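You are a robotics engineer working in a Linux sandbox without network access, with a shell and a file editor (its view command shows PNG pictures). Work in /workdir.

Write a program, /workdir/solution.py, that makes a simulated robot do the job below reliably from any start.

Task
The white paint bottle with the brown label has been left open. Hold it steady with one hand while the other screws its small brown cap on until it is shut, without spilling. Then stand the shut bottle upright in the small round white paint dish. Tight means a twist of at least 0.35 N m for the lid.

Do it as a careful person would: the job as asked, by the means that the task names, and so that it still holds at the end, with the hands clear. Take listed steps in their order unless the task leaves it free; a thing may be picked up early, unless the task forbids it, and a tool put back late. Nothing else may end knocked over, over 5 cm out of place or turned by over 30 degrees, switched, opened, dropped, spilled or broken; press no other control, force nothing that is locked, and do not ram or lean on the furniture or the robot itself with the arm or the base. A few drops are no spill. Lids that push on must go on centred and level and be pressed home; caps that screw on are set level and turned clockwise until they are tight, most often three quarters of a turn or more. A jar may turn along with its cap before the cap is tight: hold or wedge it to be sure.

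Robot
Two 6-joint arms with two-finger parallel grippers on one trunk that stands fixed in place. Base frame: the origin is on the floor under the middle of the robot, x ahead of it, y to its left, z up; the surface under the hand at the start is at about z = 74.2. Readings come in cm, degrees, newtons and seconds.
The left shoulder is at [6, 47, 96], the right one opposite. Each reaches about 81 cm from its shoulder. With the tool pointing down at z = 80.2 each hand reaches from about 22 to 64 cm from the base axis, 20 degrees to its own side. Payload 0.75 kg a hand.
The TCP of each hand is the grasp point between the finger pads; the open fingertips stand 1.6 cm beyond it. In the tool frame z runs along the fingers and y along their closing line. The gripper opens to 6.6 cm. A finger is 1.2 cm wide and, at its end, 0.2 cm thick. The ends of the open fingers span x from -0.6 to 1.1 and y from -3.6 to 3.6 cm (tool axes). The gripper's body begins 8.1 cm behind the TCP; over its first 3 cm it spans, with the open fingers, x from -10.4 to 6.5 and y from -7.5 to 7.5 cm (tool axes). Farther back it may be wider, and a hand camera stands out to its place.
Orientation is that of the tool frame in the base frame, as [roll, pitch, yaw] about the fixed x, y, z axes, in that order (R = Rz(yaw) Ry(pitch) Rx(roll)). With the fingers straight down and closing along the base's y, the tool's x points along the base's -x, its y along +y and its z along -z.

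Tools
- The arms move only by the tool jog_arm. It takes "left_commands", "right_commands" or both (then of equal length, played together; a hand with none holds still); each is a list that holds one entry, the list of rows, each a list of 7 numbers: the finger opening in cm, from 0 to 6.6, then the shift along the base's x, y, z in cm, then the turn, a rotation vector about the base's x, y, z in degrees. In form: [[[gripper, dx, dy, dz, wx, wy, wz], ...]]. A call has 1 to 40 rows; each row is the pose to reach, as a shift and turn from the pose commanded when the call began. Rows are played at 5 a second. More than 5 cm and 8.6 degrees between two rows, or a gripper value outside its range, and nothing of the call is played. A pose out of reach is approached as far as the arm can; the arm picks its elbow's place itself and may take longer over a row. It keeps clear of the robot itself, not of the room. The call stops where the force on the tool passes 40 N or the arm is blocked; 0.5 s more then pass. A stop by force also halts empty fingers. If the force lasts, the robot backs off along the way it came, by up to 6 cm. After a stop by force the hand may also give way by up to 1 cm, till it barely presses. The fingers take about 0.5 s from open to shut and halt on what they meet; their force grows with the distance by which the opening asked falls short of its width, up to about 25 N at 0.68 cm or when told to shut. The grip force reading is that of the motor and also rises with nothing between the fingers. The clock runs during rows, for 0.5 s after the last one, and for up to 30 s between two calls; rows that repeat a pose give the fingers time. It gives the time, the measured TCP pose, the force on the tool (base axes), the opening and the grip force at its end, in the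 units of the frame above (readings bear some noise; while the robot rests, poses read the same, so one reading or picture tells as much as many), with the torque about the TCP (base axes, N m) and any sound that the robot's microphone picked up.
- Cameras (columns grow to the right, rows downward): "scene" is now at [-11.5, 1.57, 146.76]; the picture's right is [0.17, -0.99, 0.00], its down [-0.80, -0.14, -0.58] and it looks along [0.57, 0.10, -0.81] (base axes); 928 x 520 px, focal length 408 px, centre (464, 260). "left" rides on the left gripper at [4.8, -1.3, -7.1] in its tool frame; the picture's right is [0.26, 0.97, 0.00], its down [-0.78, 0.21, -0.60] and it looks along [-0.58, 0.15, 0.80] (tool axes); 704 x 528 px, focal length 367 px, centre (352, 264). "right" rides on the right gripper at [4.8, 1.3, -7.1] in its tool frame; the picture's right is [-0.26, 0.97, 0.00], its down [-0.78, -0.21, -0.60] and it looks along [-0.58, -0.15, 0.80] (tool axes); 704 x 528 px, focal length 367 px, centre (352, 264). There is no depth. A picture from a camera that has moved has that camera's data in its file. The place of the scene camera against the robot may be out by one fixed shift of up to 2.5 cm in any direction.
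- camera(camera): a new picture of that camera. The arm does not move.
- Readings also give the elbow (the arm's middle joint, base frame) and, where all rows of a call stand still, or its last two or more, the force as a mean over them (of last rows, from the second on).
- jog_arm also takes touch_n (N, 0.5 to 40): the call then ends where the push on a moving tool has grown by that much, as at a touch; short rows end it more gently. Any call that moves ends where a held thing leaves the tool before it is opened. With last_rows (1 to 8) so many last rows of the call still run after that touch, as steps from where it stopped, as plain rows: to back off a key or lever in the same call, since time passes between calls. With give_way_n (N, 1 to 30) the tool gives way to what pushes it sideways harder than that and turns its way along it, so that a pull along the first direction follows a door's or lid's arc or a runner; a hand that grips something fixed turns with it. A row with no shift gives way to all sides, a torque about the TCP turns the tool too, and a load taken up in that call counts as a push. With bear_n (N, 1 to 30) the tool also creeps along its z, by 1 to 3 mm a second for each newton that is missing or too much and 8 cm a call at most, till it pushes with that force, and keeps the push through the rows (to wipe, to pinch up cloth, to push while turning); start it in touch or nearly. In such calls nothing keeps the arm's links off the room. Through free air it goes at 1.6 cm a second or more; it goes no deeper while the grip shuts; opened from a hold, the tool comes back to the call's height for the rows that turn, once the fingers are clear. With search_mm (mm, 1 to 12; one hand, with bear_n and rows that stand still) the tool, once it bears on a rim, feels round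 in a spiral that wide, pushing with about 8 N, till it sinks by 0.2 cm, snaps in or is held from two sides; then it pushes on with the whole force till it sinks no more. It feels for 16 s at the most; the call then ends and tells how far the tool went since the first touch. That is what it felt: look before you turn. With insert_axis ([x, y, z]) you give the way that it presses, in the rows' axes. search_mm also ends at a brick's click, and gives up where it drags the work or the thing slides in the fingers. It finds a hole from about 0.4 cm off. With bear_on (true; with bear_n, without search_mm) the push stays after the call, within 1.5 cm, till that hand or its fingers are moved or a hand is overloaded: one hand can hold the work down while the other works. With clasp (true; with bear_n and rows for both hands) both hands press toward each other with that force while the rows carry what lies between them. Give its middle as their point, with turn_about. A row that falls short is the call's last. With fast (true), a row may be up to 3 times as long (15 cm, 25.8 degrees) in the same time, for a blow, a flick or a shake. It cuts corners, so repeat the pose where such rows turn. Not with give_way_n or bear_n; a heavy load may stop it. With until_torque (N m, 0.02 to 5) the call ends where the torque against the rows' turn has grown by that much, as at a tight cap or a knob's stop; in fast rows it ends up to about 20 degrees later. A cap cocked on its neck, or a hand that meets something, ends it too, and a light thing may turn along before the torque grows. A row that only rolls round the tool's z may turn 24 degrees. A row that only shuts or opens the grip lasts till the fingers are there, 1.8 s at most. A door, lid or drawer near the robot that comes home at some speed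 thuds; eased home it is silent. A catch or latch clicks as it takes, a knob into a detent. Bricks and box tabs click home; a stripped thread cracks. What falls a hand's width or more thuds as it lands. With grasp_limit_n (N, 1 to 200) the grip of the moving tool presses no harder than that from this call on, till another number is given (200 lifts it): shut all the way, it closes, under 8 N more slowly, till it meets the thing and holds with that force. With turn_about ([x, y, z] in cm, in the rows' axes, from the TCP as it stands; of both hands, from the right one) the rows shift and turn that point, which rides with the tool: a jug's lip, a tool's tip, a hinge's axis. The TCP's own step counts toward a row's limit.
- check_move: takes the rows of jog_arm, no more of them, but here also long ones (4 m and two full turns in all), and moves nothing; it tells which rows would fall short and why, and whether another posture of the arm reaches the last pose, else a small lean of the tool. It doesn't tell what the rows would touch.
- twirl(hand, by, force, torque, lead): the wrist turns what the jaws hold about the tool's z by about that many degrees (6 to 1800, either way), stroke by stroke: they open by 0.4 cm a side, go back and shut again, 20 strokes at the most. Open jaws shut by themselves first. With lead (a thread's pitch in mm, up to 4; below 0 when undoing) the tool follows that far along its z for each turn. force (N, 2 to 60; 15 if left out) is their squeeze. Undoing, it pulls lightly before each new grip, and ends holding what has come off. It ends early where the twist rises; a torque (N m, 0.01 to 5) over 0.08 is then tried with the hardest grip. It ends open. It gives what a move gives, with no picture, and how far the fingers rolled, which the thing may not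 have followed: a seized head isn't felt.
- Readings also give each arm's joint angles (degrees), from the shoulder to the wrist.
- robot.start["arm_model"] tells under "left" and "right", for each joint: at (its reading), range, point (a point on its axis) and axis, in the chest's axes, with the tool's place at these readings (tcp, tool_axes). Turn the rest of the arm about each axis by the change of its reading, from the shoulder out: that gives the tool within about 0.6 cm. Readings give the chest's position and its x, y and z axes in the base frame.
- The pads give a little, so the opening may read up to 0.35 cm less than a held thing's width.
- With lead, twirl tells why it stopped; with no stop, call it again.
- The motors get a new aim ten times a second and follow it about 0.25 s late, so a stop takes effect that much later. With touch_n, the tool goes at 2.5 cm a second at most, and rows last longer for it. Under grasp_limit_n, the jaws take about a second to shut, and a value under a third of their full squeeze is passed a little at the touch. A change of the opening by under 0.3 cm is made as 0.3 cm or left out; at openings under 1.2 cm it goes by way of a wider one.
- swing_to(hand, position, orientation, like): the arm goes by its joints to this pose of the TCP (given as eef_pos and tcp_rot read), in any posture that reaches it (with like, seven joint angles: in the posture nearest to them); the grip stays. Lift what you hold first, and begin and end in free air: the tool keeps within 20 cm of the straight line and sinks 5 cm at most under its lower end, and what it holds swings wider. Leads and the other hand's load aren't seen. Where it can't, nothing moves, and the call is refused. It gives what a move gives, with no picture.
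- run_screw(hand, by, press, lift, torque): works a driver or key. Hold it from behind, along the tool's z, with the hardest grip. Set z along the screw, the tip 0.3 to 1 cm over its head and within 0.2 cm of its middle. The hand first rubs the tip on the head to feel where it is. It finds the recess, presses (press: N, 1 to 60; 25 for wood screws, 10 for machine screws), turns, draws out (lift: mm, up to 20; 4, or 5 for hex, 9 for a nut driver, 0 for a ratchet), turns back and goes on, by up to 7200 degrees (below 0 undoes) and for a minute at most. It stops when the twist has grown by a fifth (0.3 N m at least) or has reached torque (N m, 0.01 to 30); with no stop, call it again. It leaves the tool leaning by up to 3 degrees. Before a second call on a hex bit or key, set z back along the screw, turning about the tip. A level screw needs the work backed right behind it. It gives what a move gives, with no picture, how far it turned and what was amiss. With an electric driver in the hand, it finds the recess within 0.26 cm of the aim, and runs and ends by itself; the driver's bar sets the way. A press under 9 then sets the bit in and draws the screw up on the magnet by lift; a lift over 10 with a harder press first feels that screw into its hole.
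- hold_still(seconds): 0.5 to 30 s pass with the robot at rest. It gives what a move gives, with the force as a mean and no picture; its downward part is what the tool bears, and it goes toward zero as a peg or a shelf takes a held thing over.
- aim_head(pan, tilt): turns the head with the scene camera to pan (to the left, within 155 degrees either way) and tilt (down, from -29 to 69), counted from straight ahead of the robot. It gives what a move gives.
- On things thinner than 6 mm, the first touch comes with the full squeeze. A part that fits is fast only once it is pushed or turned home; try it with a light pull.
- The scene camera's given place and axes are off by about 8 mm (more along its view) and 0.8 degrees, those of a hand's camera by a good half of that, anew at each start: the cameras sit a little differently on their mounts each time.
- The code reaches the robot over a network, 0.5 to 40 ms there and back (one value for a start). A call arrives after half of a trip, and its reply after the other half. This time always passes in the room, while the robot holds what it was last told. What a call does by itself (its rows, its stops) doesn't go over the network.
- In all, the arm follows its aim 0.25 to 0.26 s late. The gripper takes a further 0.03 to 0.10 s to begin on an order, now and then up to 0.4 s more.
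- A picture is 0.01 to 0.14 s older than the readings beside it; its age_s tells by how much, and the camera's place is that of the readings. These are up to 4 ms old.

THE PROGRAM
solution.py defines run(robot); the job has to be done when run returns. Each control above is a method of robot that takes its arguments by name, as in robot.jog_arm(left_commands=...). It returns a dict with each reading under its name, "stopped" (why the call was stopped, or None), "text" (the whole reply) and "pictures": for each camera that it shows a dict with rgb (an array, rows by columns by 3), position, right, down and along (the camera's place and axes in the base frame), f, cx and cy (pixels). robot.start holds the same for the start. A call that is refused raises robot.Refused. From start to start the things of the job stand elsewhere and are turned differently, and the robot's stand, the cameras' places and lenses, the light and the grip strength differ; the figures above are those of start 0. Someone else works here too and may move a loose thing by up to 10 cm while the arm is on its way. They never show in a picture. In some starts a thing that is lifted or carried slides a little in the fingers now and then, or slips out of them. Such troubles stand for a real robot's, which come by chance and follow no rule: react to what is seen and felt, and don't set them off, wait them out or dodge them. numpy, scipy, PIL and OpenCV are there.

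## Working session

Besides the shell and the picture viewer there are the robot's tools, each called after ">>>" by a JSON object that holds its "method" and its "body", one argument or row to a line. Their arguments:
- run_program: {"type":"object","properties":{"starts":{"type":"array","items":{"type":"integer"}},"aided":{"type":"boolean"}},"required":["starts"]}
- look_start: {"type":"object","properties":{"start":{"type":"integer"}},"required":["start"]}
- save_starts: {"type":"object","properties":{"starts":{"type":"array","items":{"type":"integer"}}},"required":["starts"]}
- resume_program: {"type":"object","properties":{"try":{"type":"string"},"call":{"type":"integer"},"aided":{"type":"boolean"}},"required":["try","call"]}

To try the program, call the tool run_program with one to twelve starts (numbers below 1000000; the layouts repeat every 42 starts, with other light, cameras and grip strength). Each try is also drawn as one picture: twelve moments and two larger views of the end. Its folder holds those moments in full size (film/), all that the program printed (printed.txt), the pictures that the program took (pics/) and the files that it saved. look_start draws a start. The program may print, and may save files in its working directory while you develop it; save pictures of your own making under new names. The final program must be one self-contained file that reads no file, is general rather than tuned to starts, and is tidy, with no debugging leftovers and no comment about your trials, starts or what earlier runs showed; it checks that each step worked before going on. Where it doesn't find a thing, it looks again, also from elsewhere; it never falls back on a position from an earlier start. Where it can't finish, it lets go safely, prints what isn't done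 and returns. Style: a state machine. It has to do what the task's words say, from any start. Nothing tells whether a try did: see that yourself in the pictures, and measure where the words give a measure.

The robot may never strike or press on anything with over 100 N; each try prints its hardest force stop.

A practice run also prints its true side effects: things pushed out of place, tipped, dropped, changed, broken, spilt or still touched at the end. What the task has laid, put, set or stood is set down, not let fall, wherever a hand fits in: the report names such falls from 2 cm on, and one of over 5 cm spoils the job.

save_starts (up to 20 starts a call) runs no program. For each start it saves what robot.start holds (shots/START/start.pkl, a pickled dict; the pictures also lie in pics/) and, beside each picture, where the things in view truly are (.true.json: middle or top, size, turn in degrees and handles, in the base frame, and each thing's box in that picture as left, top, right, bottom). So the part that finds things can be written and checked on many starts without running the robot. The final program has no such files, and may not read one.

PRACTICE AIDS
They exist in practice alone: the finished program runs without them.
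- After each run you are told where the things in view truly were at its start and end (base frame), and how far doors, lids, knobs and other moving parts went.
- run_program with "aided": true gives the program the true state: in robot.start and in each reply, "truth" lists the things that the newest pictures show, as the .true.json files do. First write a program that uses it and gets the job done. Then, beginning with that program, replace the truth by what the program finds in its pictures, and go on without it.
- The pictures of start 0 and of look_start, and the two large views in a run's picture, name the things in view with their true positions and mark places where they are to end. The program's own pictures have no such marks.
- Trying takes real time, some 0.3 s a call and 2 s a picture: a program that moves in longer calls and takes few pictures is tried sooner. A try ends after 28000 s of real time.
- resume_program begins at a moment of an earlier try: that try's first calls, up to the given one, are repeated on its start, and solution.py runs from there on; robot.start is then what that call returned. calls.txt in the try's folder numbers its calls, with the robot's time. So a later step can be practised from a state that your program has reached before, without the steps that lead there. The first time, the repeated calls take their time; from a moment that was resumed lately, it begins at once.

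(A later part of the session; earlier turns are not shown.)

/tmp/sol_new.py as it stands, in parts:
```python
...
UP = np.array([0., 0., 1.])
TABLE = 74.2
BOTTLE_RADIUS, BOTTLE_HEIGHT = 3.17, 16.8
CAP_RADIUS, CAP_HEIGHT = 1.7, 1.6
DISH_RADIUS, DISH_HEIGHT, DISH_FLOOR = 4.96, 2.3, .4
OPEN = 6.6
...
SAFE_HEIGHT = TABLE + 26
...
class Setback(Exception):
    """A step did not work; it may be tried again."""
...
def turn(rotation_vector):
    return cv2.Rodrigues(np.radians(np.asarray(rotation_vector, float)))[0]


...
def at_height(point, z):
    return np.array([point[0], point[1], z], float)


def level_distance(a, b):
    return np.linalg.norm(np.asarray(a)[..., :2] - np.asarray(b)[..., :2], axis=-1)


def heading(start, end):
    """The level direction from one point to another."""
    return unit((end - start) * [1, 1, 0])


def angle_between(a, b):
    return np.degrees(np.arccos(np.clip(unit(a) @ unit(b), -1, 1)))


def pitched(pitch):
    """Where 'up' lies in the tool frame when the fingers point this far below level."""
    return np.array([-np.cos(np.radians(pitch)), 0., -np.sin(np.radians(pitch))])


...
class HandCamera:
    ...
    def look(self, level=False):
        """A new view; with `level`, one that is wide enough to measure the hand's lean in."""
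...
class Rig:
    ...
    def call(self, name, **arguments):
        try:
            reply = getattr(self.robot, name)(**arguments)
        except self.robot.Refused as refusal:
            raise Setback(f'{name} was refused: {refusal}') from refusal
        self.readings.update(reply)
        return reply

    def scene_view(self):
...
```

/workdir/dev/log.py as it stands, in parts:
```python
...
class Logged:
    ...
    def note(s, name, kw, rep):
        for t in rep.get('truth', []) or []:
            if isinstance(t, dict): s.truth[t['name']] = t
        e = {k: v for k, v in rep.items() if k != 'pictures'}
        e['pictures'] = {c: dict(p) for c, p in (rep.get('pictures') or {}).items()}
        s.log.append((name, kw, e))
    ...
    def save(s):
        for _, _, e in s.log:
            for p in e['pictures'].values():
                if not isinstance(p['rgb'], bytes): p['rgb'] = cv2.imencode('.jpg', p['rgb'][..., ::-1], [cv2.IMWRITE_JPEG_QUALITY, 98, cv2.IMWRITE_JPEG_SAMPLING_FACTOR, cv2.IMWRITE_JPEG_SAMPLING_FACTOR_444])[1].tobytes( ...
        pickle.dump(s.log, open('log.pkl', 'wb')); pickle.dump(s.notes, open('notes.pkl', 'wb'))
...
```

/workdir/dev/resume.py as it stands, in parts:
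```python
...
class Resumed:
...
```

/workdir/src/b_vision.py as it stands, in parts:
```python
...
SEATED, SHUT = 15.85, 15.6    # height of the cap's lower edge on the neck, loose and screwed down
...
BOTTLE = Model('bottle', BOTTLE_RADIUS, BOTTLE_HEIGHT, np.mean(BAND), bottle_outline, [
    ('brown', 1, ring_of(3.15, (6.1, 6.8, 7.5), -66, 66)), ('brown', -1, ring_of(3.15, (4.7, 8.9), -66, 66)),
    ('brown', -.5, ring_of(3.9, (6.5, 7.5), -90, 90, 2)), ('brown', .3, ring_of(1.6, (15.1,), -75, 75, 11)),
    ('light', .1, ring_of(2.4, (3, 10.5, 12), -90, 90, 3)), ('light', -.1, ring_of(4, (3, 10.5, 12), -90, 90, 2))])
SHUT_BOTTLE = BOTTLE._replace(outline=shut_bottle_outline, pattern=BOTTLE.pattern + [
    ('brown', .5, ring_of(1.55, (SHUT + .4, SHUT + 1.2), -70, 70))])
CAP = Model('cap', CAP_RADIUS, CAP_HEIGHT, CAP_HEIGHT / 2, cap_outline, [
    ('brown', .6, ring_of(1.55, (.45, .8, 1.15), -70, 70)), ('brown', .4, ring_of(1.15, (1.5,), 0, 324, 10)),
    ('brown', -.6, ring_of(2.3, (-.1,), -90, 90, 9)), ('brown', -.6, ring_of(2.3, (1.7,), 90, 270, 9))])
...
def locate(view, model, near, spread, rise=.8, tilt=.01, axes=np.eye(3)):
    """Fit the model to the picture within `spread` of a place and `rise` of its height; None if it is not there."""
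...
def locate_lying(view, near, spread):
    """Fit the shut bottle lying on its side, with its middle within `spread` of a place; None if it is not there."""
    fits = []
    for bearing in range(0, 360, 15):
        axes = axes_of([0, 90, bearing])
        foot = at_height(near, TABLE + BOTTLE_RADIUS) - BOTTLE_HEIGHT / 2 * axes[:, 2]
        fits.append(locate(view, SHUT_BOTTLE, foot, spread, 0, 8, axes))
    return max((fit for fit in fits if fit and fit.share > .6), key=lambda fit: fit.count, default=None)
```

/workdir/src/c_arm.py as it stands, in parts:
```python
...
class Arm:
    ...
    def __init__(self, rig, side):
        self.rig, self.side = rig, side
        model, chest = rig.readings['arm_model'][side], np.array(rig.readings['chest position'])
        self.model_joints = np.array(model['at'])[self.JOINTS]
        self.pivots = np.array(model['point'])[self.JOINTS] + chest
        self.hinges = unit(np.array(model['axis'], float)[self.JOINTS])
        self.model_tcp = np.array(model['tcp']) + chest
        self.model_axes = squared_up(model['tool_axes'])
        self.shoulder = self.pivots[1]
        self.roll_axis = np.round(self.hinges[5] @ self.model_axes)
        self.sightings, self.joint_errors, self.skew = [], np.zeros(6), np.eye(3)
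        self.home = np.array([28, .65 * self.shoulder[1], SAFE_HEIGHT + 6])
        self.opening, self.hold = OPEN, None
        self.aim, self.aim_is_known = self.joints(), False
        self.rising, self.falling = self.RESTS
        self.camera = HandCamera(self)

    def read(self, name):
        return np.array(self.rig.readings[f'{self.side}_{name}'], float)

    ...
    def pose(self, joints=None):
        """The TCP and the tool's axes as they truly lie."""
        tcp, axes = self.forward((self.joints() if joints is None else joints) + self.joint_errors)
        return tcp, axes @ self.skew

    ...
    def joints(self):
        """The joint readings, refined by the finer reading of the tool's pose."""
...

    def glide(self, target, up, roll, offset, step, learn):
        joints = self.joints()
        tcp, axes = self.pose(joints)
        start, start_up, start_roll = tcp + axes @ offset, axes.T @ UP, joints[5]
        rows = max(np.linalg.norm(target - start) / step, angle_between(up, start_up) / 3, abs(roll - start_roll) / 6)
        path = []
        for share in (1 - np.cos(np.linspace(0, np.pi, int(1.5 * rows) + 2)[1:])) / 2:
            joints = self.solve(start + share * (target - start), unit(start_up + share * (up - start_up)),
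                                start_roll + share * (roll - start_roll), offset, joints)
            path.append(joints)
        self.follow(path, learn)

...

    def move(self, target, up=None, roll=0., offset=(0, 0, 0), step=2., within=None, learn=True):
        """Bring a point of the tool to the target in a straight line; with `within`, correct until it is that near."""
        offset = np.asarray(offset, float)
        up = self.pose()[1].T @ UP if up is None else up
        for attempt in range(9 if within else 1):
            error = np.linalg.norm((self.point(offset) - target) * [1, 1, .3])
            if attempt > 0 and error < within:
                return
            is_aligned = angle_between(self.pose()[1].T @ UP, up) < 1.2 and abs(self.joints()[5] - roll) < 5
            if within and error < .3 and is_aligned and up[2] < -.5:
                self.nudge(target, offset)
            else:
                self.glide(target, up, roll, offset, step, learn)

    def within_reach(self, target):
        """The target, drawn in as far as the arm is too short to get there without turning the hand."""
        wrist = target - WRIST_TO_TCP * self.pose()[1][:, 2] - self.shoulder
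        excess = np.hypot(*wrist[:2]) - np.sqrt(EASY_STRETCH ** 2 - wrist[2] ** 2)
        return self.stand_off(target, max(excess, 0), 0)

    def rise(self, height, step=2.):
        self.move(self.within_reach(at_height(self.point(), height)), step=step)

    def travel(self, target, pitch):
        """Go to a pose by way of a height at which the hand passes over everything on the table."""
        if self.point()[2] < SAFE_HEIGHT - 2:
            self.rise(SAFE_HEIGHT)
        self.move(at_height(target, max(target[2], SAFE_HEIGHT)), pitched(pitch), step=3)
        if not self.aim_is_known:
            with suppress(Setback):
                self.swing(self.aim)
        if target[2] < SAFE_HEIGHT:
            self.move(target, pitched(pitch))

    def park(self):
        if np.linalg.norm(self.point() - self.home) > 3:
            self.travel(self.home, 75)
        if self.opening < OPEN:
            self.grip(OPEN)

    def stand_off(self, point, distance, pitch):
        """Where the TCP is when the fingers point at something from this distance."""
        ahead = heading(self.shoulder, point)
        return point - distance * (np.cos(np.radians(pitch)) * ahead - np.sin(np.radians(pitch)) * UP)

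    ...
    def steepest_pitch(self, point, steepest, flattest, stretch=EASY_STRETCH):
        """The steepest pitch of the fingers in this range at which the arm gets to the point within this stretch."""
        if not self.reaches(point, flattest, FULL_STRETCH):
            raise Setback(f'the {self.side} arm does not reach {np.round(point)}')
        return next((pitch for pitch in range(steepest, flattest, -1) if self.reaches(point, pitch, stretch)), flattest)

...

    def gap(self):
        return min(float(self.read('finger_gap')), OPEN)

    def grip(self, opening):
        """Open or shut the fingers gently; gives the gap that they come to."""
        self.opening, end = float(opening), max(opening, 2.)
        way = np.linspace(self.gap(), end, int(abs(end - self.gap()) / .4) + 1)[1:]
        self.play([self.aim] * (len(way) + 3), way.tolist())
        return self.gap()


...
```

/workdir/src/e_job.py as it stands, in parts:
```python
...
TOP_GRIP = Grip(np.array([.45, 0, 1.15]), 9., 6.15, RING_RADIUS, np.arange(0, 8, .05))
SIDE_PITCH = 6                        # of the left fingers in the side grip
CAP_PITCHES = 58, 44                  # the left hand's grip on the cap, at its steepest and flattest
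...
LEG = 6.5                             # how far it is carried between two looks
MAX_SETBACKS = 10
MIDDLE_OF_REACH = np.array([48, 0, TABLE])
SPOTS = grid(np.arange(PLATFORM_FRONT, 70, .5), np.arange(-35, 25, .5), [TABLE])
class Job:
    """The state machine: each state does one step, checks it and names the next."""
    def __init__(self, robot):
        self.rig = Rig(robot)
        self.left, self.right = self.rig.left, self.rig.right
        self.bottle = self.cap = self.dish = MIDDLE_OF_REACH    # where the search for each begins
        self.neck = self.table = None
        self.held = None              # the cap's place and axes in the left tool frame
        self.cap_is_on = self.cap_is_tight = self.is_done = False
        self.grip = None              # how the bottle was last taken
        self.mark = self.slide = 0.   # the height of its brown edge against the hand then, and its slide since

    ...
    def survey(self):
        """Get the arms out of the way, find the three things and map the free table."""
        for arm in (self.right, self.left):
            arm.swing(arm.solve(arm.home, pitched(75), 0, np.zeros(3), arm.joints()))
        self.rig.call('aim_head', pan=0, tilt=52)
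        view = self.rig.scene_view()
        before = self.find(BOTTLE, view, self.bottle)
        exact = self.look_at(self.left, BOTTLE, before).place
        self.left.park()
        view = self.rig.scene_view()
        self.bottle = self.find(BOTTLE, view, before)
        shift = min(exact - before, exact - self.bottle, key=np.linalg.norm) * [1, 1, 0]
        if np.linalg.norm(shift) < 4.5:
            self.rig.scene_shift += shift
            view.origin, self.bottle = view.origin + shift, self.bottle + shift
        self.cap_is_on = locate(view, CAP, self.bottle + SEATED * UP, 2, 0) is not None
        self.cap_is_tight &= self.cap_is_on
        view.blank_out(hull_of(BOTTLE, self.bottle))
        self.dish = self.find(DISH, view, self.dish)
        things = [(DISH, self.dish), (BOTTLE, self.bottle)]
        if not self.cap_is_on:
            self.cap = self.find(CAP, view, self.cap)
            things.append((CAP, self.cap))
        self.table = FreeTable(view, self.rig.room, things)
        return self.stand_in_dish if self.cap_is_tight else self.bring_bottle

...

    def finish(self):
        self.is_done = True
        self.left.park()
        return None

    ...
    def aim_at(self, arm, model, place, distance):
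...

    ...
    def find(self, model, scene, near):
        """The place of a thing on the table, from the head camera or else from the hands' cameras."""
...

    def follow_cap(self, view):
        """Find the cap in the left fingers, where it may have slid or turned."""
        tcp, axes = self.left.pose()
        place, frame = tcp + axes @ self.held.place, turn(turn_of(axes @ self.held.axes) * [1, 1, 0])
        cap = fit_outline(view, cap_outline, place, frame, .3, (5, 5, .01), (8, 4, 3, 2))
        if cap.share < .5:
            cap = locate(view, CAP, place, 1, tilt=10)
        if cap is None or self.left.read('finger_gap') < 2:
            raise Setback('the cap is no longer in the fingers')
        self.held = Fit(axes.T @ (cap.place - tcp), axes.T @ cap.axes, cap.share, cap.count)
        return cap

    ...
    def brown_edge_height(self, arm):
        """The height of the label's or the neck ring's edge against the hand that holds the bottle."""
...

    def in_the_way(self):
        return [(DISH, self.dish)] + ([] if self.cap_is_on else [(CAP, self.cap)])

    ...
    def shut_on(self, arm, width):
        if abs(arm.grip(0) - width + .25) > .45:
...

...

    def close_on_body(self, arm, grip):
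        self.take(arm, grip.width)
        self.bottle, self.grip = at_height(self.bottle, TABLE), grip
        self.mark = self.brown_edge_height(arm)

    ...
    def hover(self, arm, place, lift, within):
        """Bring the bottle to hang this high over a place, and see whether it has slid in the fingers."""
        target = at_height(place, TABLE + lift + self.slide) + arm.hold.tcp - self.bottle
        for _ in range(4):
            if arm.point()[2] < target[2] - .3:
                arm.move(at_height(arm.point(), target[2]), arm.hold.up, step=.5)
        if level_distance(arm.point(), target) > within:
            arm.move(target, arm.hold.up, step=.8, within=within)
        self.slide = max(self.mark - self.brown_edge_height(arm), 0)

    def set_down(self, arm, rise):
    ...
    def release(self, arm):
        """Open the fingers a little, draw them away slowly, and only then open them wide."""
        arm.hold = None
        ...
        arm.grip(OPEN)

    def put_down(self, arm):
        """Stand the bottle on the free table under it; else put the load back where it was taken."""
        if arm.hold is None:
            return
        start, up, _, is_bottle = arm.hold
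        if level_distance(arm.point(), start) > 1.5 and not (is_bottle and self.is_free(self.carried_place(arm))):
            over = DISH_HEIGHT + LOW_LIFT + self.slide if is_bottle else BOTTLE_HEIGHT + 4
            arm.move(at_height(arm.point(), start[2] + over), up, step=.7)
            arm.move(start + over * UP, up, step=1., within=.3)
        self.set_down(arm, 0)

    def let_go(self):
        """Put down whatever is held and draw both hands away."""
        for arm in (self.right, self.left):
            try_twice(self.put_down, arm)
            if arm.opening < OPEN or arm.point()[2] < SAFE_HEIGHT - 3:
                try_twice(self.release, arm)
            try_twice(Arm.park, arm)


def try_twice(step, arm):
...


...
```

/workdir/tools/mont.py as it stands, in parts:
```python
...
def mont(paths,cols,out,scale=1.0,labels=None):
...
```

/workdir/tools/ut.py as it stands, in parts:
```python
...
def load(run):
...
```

```bash
cd /workdir && python - <<'E'
def edit(p, pairs):
    s=open(p).read()
    for a,b in pairs:
        assert s.count(a)==1,(a,s.count(a)); s=s.replace(a,b)
    open(p,'w').write(s)
edit('src/b_vision.py',[("if fit and fit.share > .6)", "if fit and fit.count >= 45)")])
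edit('src/c_arm.py',[
("        self.opening, self.hold = OPEN, None\n", "        self.opening, self.roll, self.hold = OPEN, 0., None\n"),
("    def glide(self, target, up, roll, offset, step, learn):\n        joints = self.joints()\n", "    def glide(self, target, up, offset, step, learn):\n        joints, roll = self.joints(), self.roll\n"),
("angle_between(up, start_up) / 3, abs(roll - start_roll) / 6)", "angle_between(up, start_up) / 3) + abs(roll - start_roll) / 6"),
("    def move(self, target, up=None, roll=0., offset=(0, 0, 0)", "    def move(self, target, up=None, offset=(0, 0, 0)"),
("abs(self.joints()[5] - roll) < 5", "abs(self.joints()[5] - self.roll) < 5"),
("self.glide(target, up, roll, offset, step, learn)", "self.glide(target, up, offset, step, learn)"),
("""            self.rise(SAFE_HEIGHT)
        self.move(at_height(target""", """            self.rise(SAFE_HEIGHT)
        self.roll = 0.
        self.move(at_height(target"""),
("""    def gap(self):""", '''    def twist_for(self, point, along):
        """The clockwise roll at which fingers that hang over a point close across this direction."""
        ahead = heading(self.shoulder, point)
        return (np.degrees(np.arctan2(np.cross(along, ahead)[2], along @ ahead)) + 90) % 180 - 90

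    def limit_grip(self, force):
        self.rig.call('jog_arm', grasp_limit_n=force, **{f'{self.side}_commands': [[[self.opening] + [0] * 6]]})

    def gap(self):'''),
])
edit('src/e_job.py',[
("MAX_SETBACKS = 10\n", "LIGHT_GRIP, FULL_GRIP = 10, 200       # N\nMAX_SETBACKS = 10\n"),
("        self.neck = self.table = None\n", "        self.neck = self.table = None\n        self.lying = None             # the bottle's place and axes if it has toppled\n"),
("""        view = self.rig.scene_view()
        before = self.find(BOTTLE""", """        view = self.rig.scene_view()
        if self.cap_is_tight and self.has_toppled(view):
            return self.stand_up
        before = self.find(BOTTLE"""),
("    def finish(self):", '''    def stand_up(self):
        """Pinch the toppled bottle lightly by its cap and swing it upright about its foot."""
        arm = min((self.right, self.left), key=self.awkwardness)
        cap, along, up = self.reach_for_lying_cap(arm)
        spot = at_height(cap - 12.5 * along, TABLE)
        if level_distance(spot, self.dish) < BOTTLE_RADIUS + DISH_RADIUS:
            raise Setback('the dish leaves no room to stand the bottle up')
        arm.limit_grip(LIGHT_GRIP)
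        try:
            self.shut_on(arm, 2 * CAP_RADIUS + .25)
            for back, height in ((0, 10.5), (6, 13.2), (11.8, 13.2)):
                arm.move(cap - back * along + height * UP, up, offset=PINCH, step=.7)
            arm.grip(OPEN)
        finally:
            arm.limit_grip(FULL_GRIP)
        self.release(arm)
        arm.park()
        self.bottle = spot
        if locate(self.rig.scene_view(), BOTTLE, spot, 12, 0) is None:
            raise Setback('the bottle has not come upright')
        return self.survey

    def finish(self):'''),
("    def follow_cap(self, view):", '''    def has_toppled(self, scene):
        """Whether the head camera sees the bottle lying rather than standing."""
        stands = locate(scene, BOTTLE, at_height(self.bottle, TABLE), 36, 0) is not None
        self.lying = None if stands else locate_lying(scene, self.bottle, 25)
        return self.lying is not None

    def follow_cap(self, view):'''),
("    def in_the_way(self):", '''    def awkwardness(self, arm):
        """How far a hand has to lean to reach the lying bottle's cap; leaning along its closing line counts most."""
        along = self.lying.axes[:, 2]
        cap = self.lying.place + SHUT * along
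        twist = np.radians(arm.twist_for(cap, along))
        return (level_distance(cap, arm.shoulder) - 55) * (.3 + abs(np.sin(twist)))

    def in_the_way(self):'''),
("    def close_on_body(self, arm, grip):", '''    def reach_for_lying_cap(self, arm):
        """Bring the open fingers down beside the cap; gives its middle, the way it points and the hand's 'up'."""
        middle = self.lying.place + BOTTLE_HEIGHT / 2 * self.lying.axes[:, 2]
        self.aim_at(arm, SHUT_BOTTLE, middle, 27)
        lying = locate_lying(arm.camera.look(level=True), middle, 12)
        if lying is None:
            raise Setback(f'the {arm.side} camera does not see the toppled bottle')
        axis, along = lying.axes[:, 2], heading(lying.place, lying.place + lying.axes[:, 2])
        cap = lying.place + (SHUT + CAP_HEIGHT / 2) * axis
        pitch, twist = arm.steepest_pitch(cap + 11 * UP, 90, 66), arm.twist_for(cap, along)
        arm.roll, up = twist * arm.roll_axis[2], turn([0, 0, -twist]) @ pitched(pitch)
        arm.move(arm.stand_off(cap, 15, pitch), up, offset=PINCH)
        arm.move(arm.stand_off(cap, 5, pitch), up, offset=PINCH, step=1., within=.3)
        near = locate(arm.camera.look(), CAP, cap - CAP_HEIGHT / 2 * axis, 2.5, axes=lying.axes)
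        if near is None:
            raise Setback(f'the {arm.side} camera does not see the cap of the toppled bottle')
        cap = near.place + CAP_HEIGHT / 2 * axis
        arm.move(cap, up, offset=PINCH, step=.7, within=.2)
        return cap, along, up

    def close_on_body(self, arm, grip):'''),
("""        self.slide = max(self.mark - self.brown_edge_height(arm), 0)
""", """        slide = self.mark - self.brown_edge_height(arm)
        self.slide = np.clip(slide, 0, 2.8)
        if slide > 3.5:
            raise Setback('the bottle hangs askew in the fingers')
"""),
("    def put_down(self, arm):", '''    def back_away(self, arm):
        """Open the hanging fingers wide and draw them off sideways, so that neither can hook under the cap."""
        arm.hold = None
        arm.grip(OPEN)
        tcp, axes = arm.pose()
        arm.move(arm.within_reach(at_height(tcp + 6 * axes[:, 0], max(tcp[2], TABLE + 16))), step=.6)

    def put_down(self, arm):'''),
("""        for arm in (self.right, self.left):
            try_twice(self.put_down, arm)""", """        for arm, withdraw in ((self.right, self.back_away), (self.left, self.release)):
            try_twice(self.put_down, arm)"""),
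("try_twice(self.release, arm)", "try_twice(withdraw, arm)"),
("SIDE_PITCH = 6 ", "PINCH = np.array([.45, 0, .6])        # the tool point that lies in the middle of the cap when the bottle is stood up\nSIDE_PITCH = 6 "),
])
E
cat > dev/slack.py <<'E'

# ---- practice only: imitate a slip over the rim
SLACK = {'armed': False, 'left': 5}
_carry = Job.carry
def _armed_carry(self, arm, way, lift):
    SLACK['armed'] = self.cap_is_tight and lift > 3
    try: return _carry(self, arm, way, lift)
    finally:
        if SLACK['armed']:
            b, d = LOG.truth['sepia wash bottle'], LOG.truth['paint dish']
            print('  after crossing: bottle', b['centre'], b['tilt'], 'dish', d['centre'], 'gap', self.right.gap(), 'slide', round(self.slide, 2))
        SLACK['armed'] = False
Job.carry = _armed_carry
_up = Job.stand_up
def stand_up(self):
    b = LOG.truth['sepia wash bottle']; print('  stand_up at call', len(LOG.log), 'from', b['centre'], b['tilt'], 'lid', LOG.truth['lid']['centre'])
    try: return _up(self)
    finally:
        b = LOG.truth['sepia wash bottle']; print('  stand_up ends', b['centre'], b['tilt'])
Job.stand_up = stand_up
def _jog(s, **kw):
    at = SLACK_AT[int(abs(LOG.start['left_force'][0] * 10 + LOG.start['right_force'][1] * 10 + LOG.start['left_eef_pos'][0] * 100)) % len(SLACK_AT)]
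    if SLACK['armed'] and SLACK['left'] and 'right_commands' in kw:
        b, d = (np.array(s.truth[n]['centre'][:2]) for n in ('sepia wash bottle', 'paint dish'))
        rows = kw['right_commands'][0]
        for k, row in enumerate(rows):
            if SLACK['left'] and (SLACK['left'] < 5 or np.linalg.norm(b + row[1:3] - d) < at):
                if SLACK['left'] == 5: print('  slack at', at, 'call', len(s.log), 'row', k, 'of', len(rows), 'bottle', s.truth['sepia wash bottle']['centre'])
                row[0] = 6.35; SLACK['left'] -= 1
        if SLACK['left'] < 5:
            rows += [[0] + rows[-1][1:]] * 2; SLACK['left'] = 0
    rep = s.r.jog_arm(**kw); s.note('jog_arm', kw, rep); return rep
Logged.jog_arm = _jog
SLACK_AT = [8.8, 7.6, 6.5, 5.3, 4.1, 2.9]
E
cat > dev/hack.py <<'E'

def run(robot):
    global LOG
    LOG = Logged(Resumed(robot)); SLACK['left'] = 0
    try:
        job = Job(LOG); job.cap_is_tight = job.cap_is_on = True
        job.dish = at_height(LOG.truth['paint dish']['centre'], TABLE); job.bottle = job.dish + [8, 7, 0]
        job.run()
    finally:
        LOG.save()
E
tools/dev.sh dev/slack.py dev/resume.py dev/hack.py && echo ok
```

```text
ok
```

>>> {"method": "resume_program", "body": {
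  "try": "045_start316",
  "call": 262,
  "aided": true
}}

```text
start 316: the program ran to its end; ended at 698 s after 113 calls; force stops 0; side effects: none; picture: runs/054_start316/film.png
truly, at the start (base frame, cm): sepia wash bottle middle [45.4, 1.1, 82.6], turned 23.0 degrees; paint dish middle [26.9, -15.8, 75.4], turned 129.0 degrees; flatbed scanner scan button middle [44.0, -22.8, 83.5], slid to -0.0 (shut 0.0, open 0.2); lid middle [58.0, 12.8, 75.0], turned -45.0 degrees; scanner lid middle [71.4, -24.6, 85.0], turned to -0.0 degrees (shut 0.0, open 80.0)
truly, at the end (base frame, cm): sepia wash bottle middle [26.8, -15.9, 83.0], turned -27.0 degrees; paint dish middle [26.9, -15.8, 75.4], turned 129.0 degrees; lid middle [26.8, -15.9, 91.0], turned -8.0 degrees; flatbed scanner scan button middle [44.0, -22.8, 83.5], slid to -0.0 (shut 0.0, open 0.2)
truly, parts that move: flatbed scanner scan button slides from 0 (shut) to 2 (open) mm: -0 at the start, -0 to -0 on the way, -0 at the end; scanner lid turns from 0 (shut) to 80 (open) degrees: -0 at the start, -0 to -0 on the way, -0 at the end
  stand_up at call 5 from [40.1, -3.1, 77.3] 90 lid [46.0, 2.2, 77.3]
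  stand_up ends [34.5, -7.1, 82.6] 0
  after crossing: bottle [34.6, -7.2, 83.8] 0 dish [26.9, -15.8, 75.4] gap 6.01 slide 2.3
stand_in_dish: the bottle slides in the fingers
  after crossing: bottle [27.3, -16.6, 86.1] 0 dish [26.9, -15.8, 75.4] gap 5.99 slide 0.05
```

```bash
cd /workdir && cat > tools/x5.py <<'E'
import pickle, sys, numpy as np, cv2
sys.path.insert(0,'tools')
from mont import mont
np.set_printoptions(precision=1, suppress=True, linewidth=220)
d,a,b_=sys.argv[1],int(sys.argv[2]),int(sys.argv[3])
log=pickle.load(open(f'runs/{d}/log.pkl','rb')); notes=pickle.load(open(f'runs/{d}/notes.pkl','rb'))
ims=[];labs=[]
for i in range(a,min(b_,len(log))):
    n,kw,e=log[i]; t={t['name']:t for t in e.get('truth') or []}; b,l=t.get('sepia wash bottle'),t.get('lid')
    if n=='jog_arm':
        side='left' if 'left_commands' in kw else 'right'; rows=np.array(kw[side+'_commands'][0])
        print(i,side[0],len(rows),rows[-1],'tcp',np.array(e[side+'_eef_pos']),'rot',np.array(e[side+'_tcp_rot']),'gap',e[side+'_finger_gap'],e[side+'_grip_force'],'B',b and (b['centre'],b['tilt']),'L',l and l['centre'],(e['stopped'] or '')[:60])
    elif n=='camera':
        c,p=next(iter(e['pictures'].items())); ims.append(cv2.resize(cv2.imdecode(np.frombuffer(p['rgb'],np.uint8),1),(560,420))); labs.append(f'{i} {c}')
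        fits=[x for x in notes if x[0]=='locate' and x[1]==i and x[9]]
        best=max(fits,key=lambda x:x[9][3],default=None)
        print(i,'camera',c,best and (best[2],best[9][0],best[9][1][:,2].round(2).tolist(),round(best[9][2],2),best[9][3]))
mont(ims[:6],3,'/tmp/m.png',1,labs)
E
python tools/x5.py 054_start316 3 30
```

```text
4 camera scene ('bottle', array([33.4, -8.7, 79.8]), [0.76, 0.65, -0.03], np.float64(0.89), 85)
5 r 12 [  6.6  -0.2  11.9  -4.9  11.8 -12.   15.5] tcp [ 27.7 -18.8 100.4] rot [ 179.8   30.2 -127.5] gap 6.57 0.0 B ([40.1, -3.1, 77.3], 90) L [46.0, 2.2, 77.3] 
6 r 6 [ 6.6  0.1  0.1 -2.7 -0.1  0.1 -0. ] tcp [ 27.8 -18.8  97.5] rot [ 180.    30.1 -127.3] gap 6.57 0.1 B ([40.1, -3.1, 77.3], 90) L [46.0, 2.2, 77.3] 
7 camera right ('bottle', array([33.6, -8.2, 77.7]), [0.75, 0.67, -0.01], np.float64(0.7), 67)
8 r 24 [  6.6  15.5  17.9  -4.1  -3.4  10.3 -12. ] tcp [43.1 -1.  92.7] rot [ 175.    20.1 -142. ] gap 6.57 0.1 B ([40.1, -3.1, 77.3], 90) L [46.0, 2.2, 77.3] 
9 r 19 [ 6.6  2.3  2.8 -9.2  0.1 -0.1 -0.1] tcp [45.4  1.8 83.6] rot [ 175.    20.3 -141.9] gap 6.57 0.1 B ([40.1, -3.1, 77.3], 90) L [46.0, 2.2, 77.3] 
10 camera right ('cap', array([44.5,  1.9, 77.5]), [0.75, 0.67, -0.01], np.float64(0.46), 37)
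11 r 15 [ 6.6  0.4  1.  -4.8 -0.   0.   0.3] tcp [45.6  2.7 78.7] rot [ 175.    20.2 -141.7] gap 6.57 0.1 B ([40.1, -3.1, 77.3], 90) L [46.0, 2.2, 77.3] 
12 r 1 [6.6 0.  0.  0.  0.  0.  0. ] tcp [45.6  2.7 78.7] rot [ 175.    20.2 -141.7] gap 6.57 0.1 B ([40.1, -3.1, 77.3], 90) L [46.0, 2.2, 77.3] 
13 r 14 [0. 0. 0. 0. 0. 0. 0.] tcp [45.6  2.5 78.4] rot [ 175.3   19.9 -141.7] gap 3.28 7.9 B ([40.1, -3.2, 77.3], 90) L [46.0, 2.2, 77.3] 
14 r 27 [ 0.  -0.2 -0.2 10.5  0.1  0.   0.2] tcp [45.5  2.4 88. ] rot [ 175.2   19.  -141.3] gap 3.24 8.4 B ([41.1, -1.9, 81.7], 49) L [45.8, 1.9, 86.9] 
15 r 19 [ 0.  -4.6 -4.   2.9  0.4 -0.3  0.9] tcp [41.  -1.5 91.3] rot [ 175.    19.8 -140.8] gap 3.24 8.7 B ([39.0, -3.6, 82.9], 20) L [41.3, -2.1, 90.3] 
16 r 16 [ 0.  -4.4 -3.9 -0.1  0.1 -0.2  1.2] tcp [36.8 -5.3 91.7] rot [ 175.    20.6 -139.4] gap 3.24 8.7 B ([35.9, -6.4, 82.8], 9) L [37.0, -5.9, 90.7] 
17 r 11 [6.6 0.  0.  0.  0.  0.  0. ] tcp [36.8 -5.4 91.7] rot [ 175.2   20.8 -139.3] gap 6.6 0.1 B ([34.5, -7.1, 82.6], 0) L [34.5, -7.1, 90.6] 
18 r 1 [6.6 0.  0.  0.  0.  0.  0. ] tcp [36.8 -5.4 91.8] rot [ 175.2   20.8 -139.3] gap 6.6 0.1 B ([34.5, -7.1, 82.6], 0) L [34.5, -7.1, 90.6] 
19 r 3 [6.6 0.  0.  0.  0.  0.  0. ] tcp [36.8 -5.4 91.8] rot [ 175.2   20.8 -139.3] gap 6.6 0.0 B ([34.5, -7.1, 82.6], 0) L [34.5, -7.1, 90.6] 
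20 r 24 [ 6.6 -1.  -1.3  5.2  0.1 -0.5  0.5] tcp [35.9 -6.5 97.7] rot [ 174.9   21.5 -139. ] gap 6.6 0.0 B ([34.5, -7.1, 82.6], 0) L [34.5, -7.1, 90.6] 
21 r 3 [6.6 0.  0.  0.  0.  0.  0. ] tcp [35.9 -6.5 97.7] rot [ 174.9   21.5 -139. ] gap 6.6 0.2 B ([34.5, -7.1, 82.6], 0) L [34.5, -7.1, 90.6] 
22 r 6 [ 6.6 -0.1 -0.   3.3  0.4 -0.2 -0. ] tcp [ 36.   -6.5 101. ] rot [ 174.8   22.1 -139. ] gap 6.6 0.0 B ([34.5, -7.1, 82.6], 0) L [34.5, -7.1, 90.6] 
23 r 19 [  6.6  -8.  -24.1   4.8  -5.9   1.5  -8.2] tcp [ 27.9 -30.6 106.8] rot [ 178.6   18.3 -146. ] gap 6.6 0.0 B ([34.5, -7.1, 82.6], 0) L [34.5, -7.1, 90.6] 
24 camera scene ('bottle', array([34.4, -7.3, 76.3]), [-0.0, 0.0, 1.0], np.float64(0.62), 40)
28 camera scene ('bottle', array([34.3, -7.2, 76.4]), [-0.0, 0.0, 1.0], np.float64(0.64), 41)
29 l 14 [  6.6  -2.3 -19.5  -4.8 -12.7 -11.1 -24.3] tcp [ 25.6  11.  100.3] rot [-179.9   30.1  118.6] gap 6.58 0.2 B ([34.5, -7.1, 82.6], 0) L [34.5, -7.1, 90.6] 
```

View /tmp/m.png

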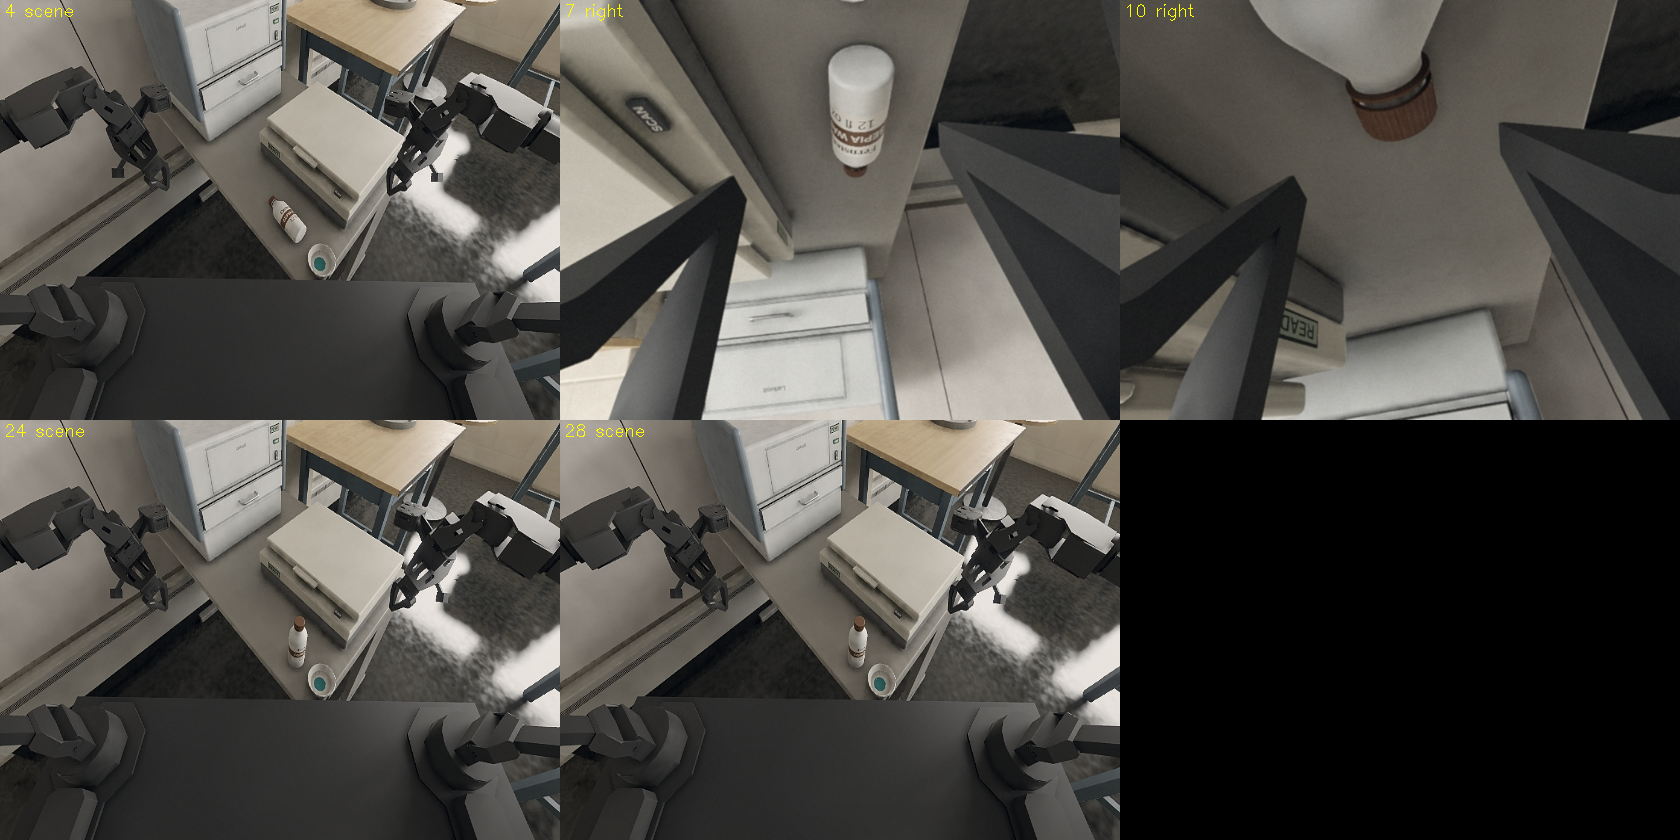

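```bash
cd /workdir && ls && ls src tools dev keep && wc -l src/* && cat tools/final.sh tools/dev.sh
```

```text
__pycache__
dev
keep
pics
runs
shots
solution.py
src
src_036
src_038
src_040
start0
tools
view
dev:
arm0.py
e1.py
e2.py
e3.py
e4.py
e5.py
e6.py
e7.py
e8.py
e9.py
fake.py
hack.py
lib0.py
log.py
probe.py
probe2.py
resume.py
slack.py

keep:
final_045.py
src_045

src:
a_head.py
b_vision.py
c_arm.py
d_rig.py
e_job.py

tools:
b1.py
c1.py
c10.py
c11.py
c2.py
c3.py
c4.py
c5.py
c6.py
c9.py
d1.py
d9.py
dev.sh
f1.py
f2.py
f3.py
final.sh
g1.py
j1.py
j2.py
j3.py
j4.py
j5.py
j6.py
l1.py
l2.py
l3.py
l4.py
lab.py
lab2.py
mk.sh
mont.py
mv.py
n1.py
n2.py
plot.py
q1.py
q10.py
q11.py
q12.py
q13.py
q14.py
q2.py
q3.py
q4.py
q5.py
q6.py
q7.py
q8.py
q9.py
r1.py
s1.py
summ.py
t1.py
t2.py
t3.py
t4.py
t5.py
top.py
tr.py
ut.py
v1.py
v2.py
v7.py
vt.py
w1.py
w2.py
w3.py
w4.py
w5.py
x1.py
x2.py
x3.py
x4.py
x5.py
   84 src/a_head.py
  343 src/b_vision.py
  247 src/c_arm.py
  105 src/d_rig.py
  614 src/e_job.py
 1393 total
#!/bin/bash
cd /workdir; cat src/[a-z]_*.py > solution.py; python3 -m py_compile solution.py
#!/bin/bash
cd /workdir; cat src/[a-z]_*.py dev/log.py "$@" > solution.py; python3 -m py_compile solution.py
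```

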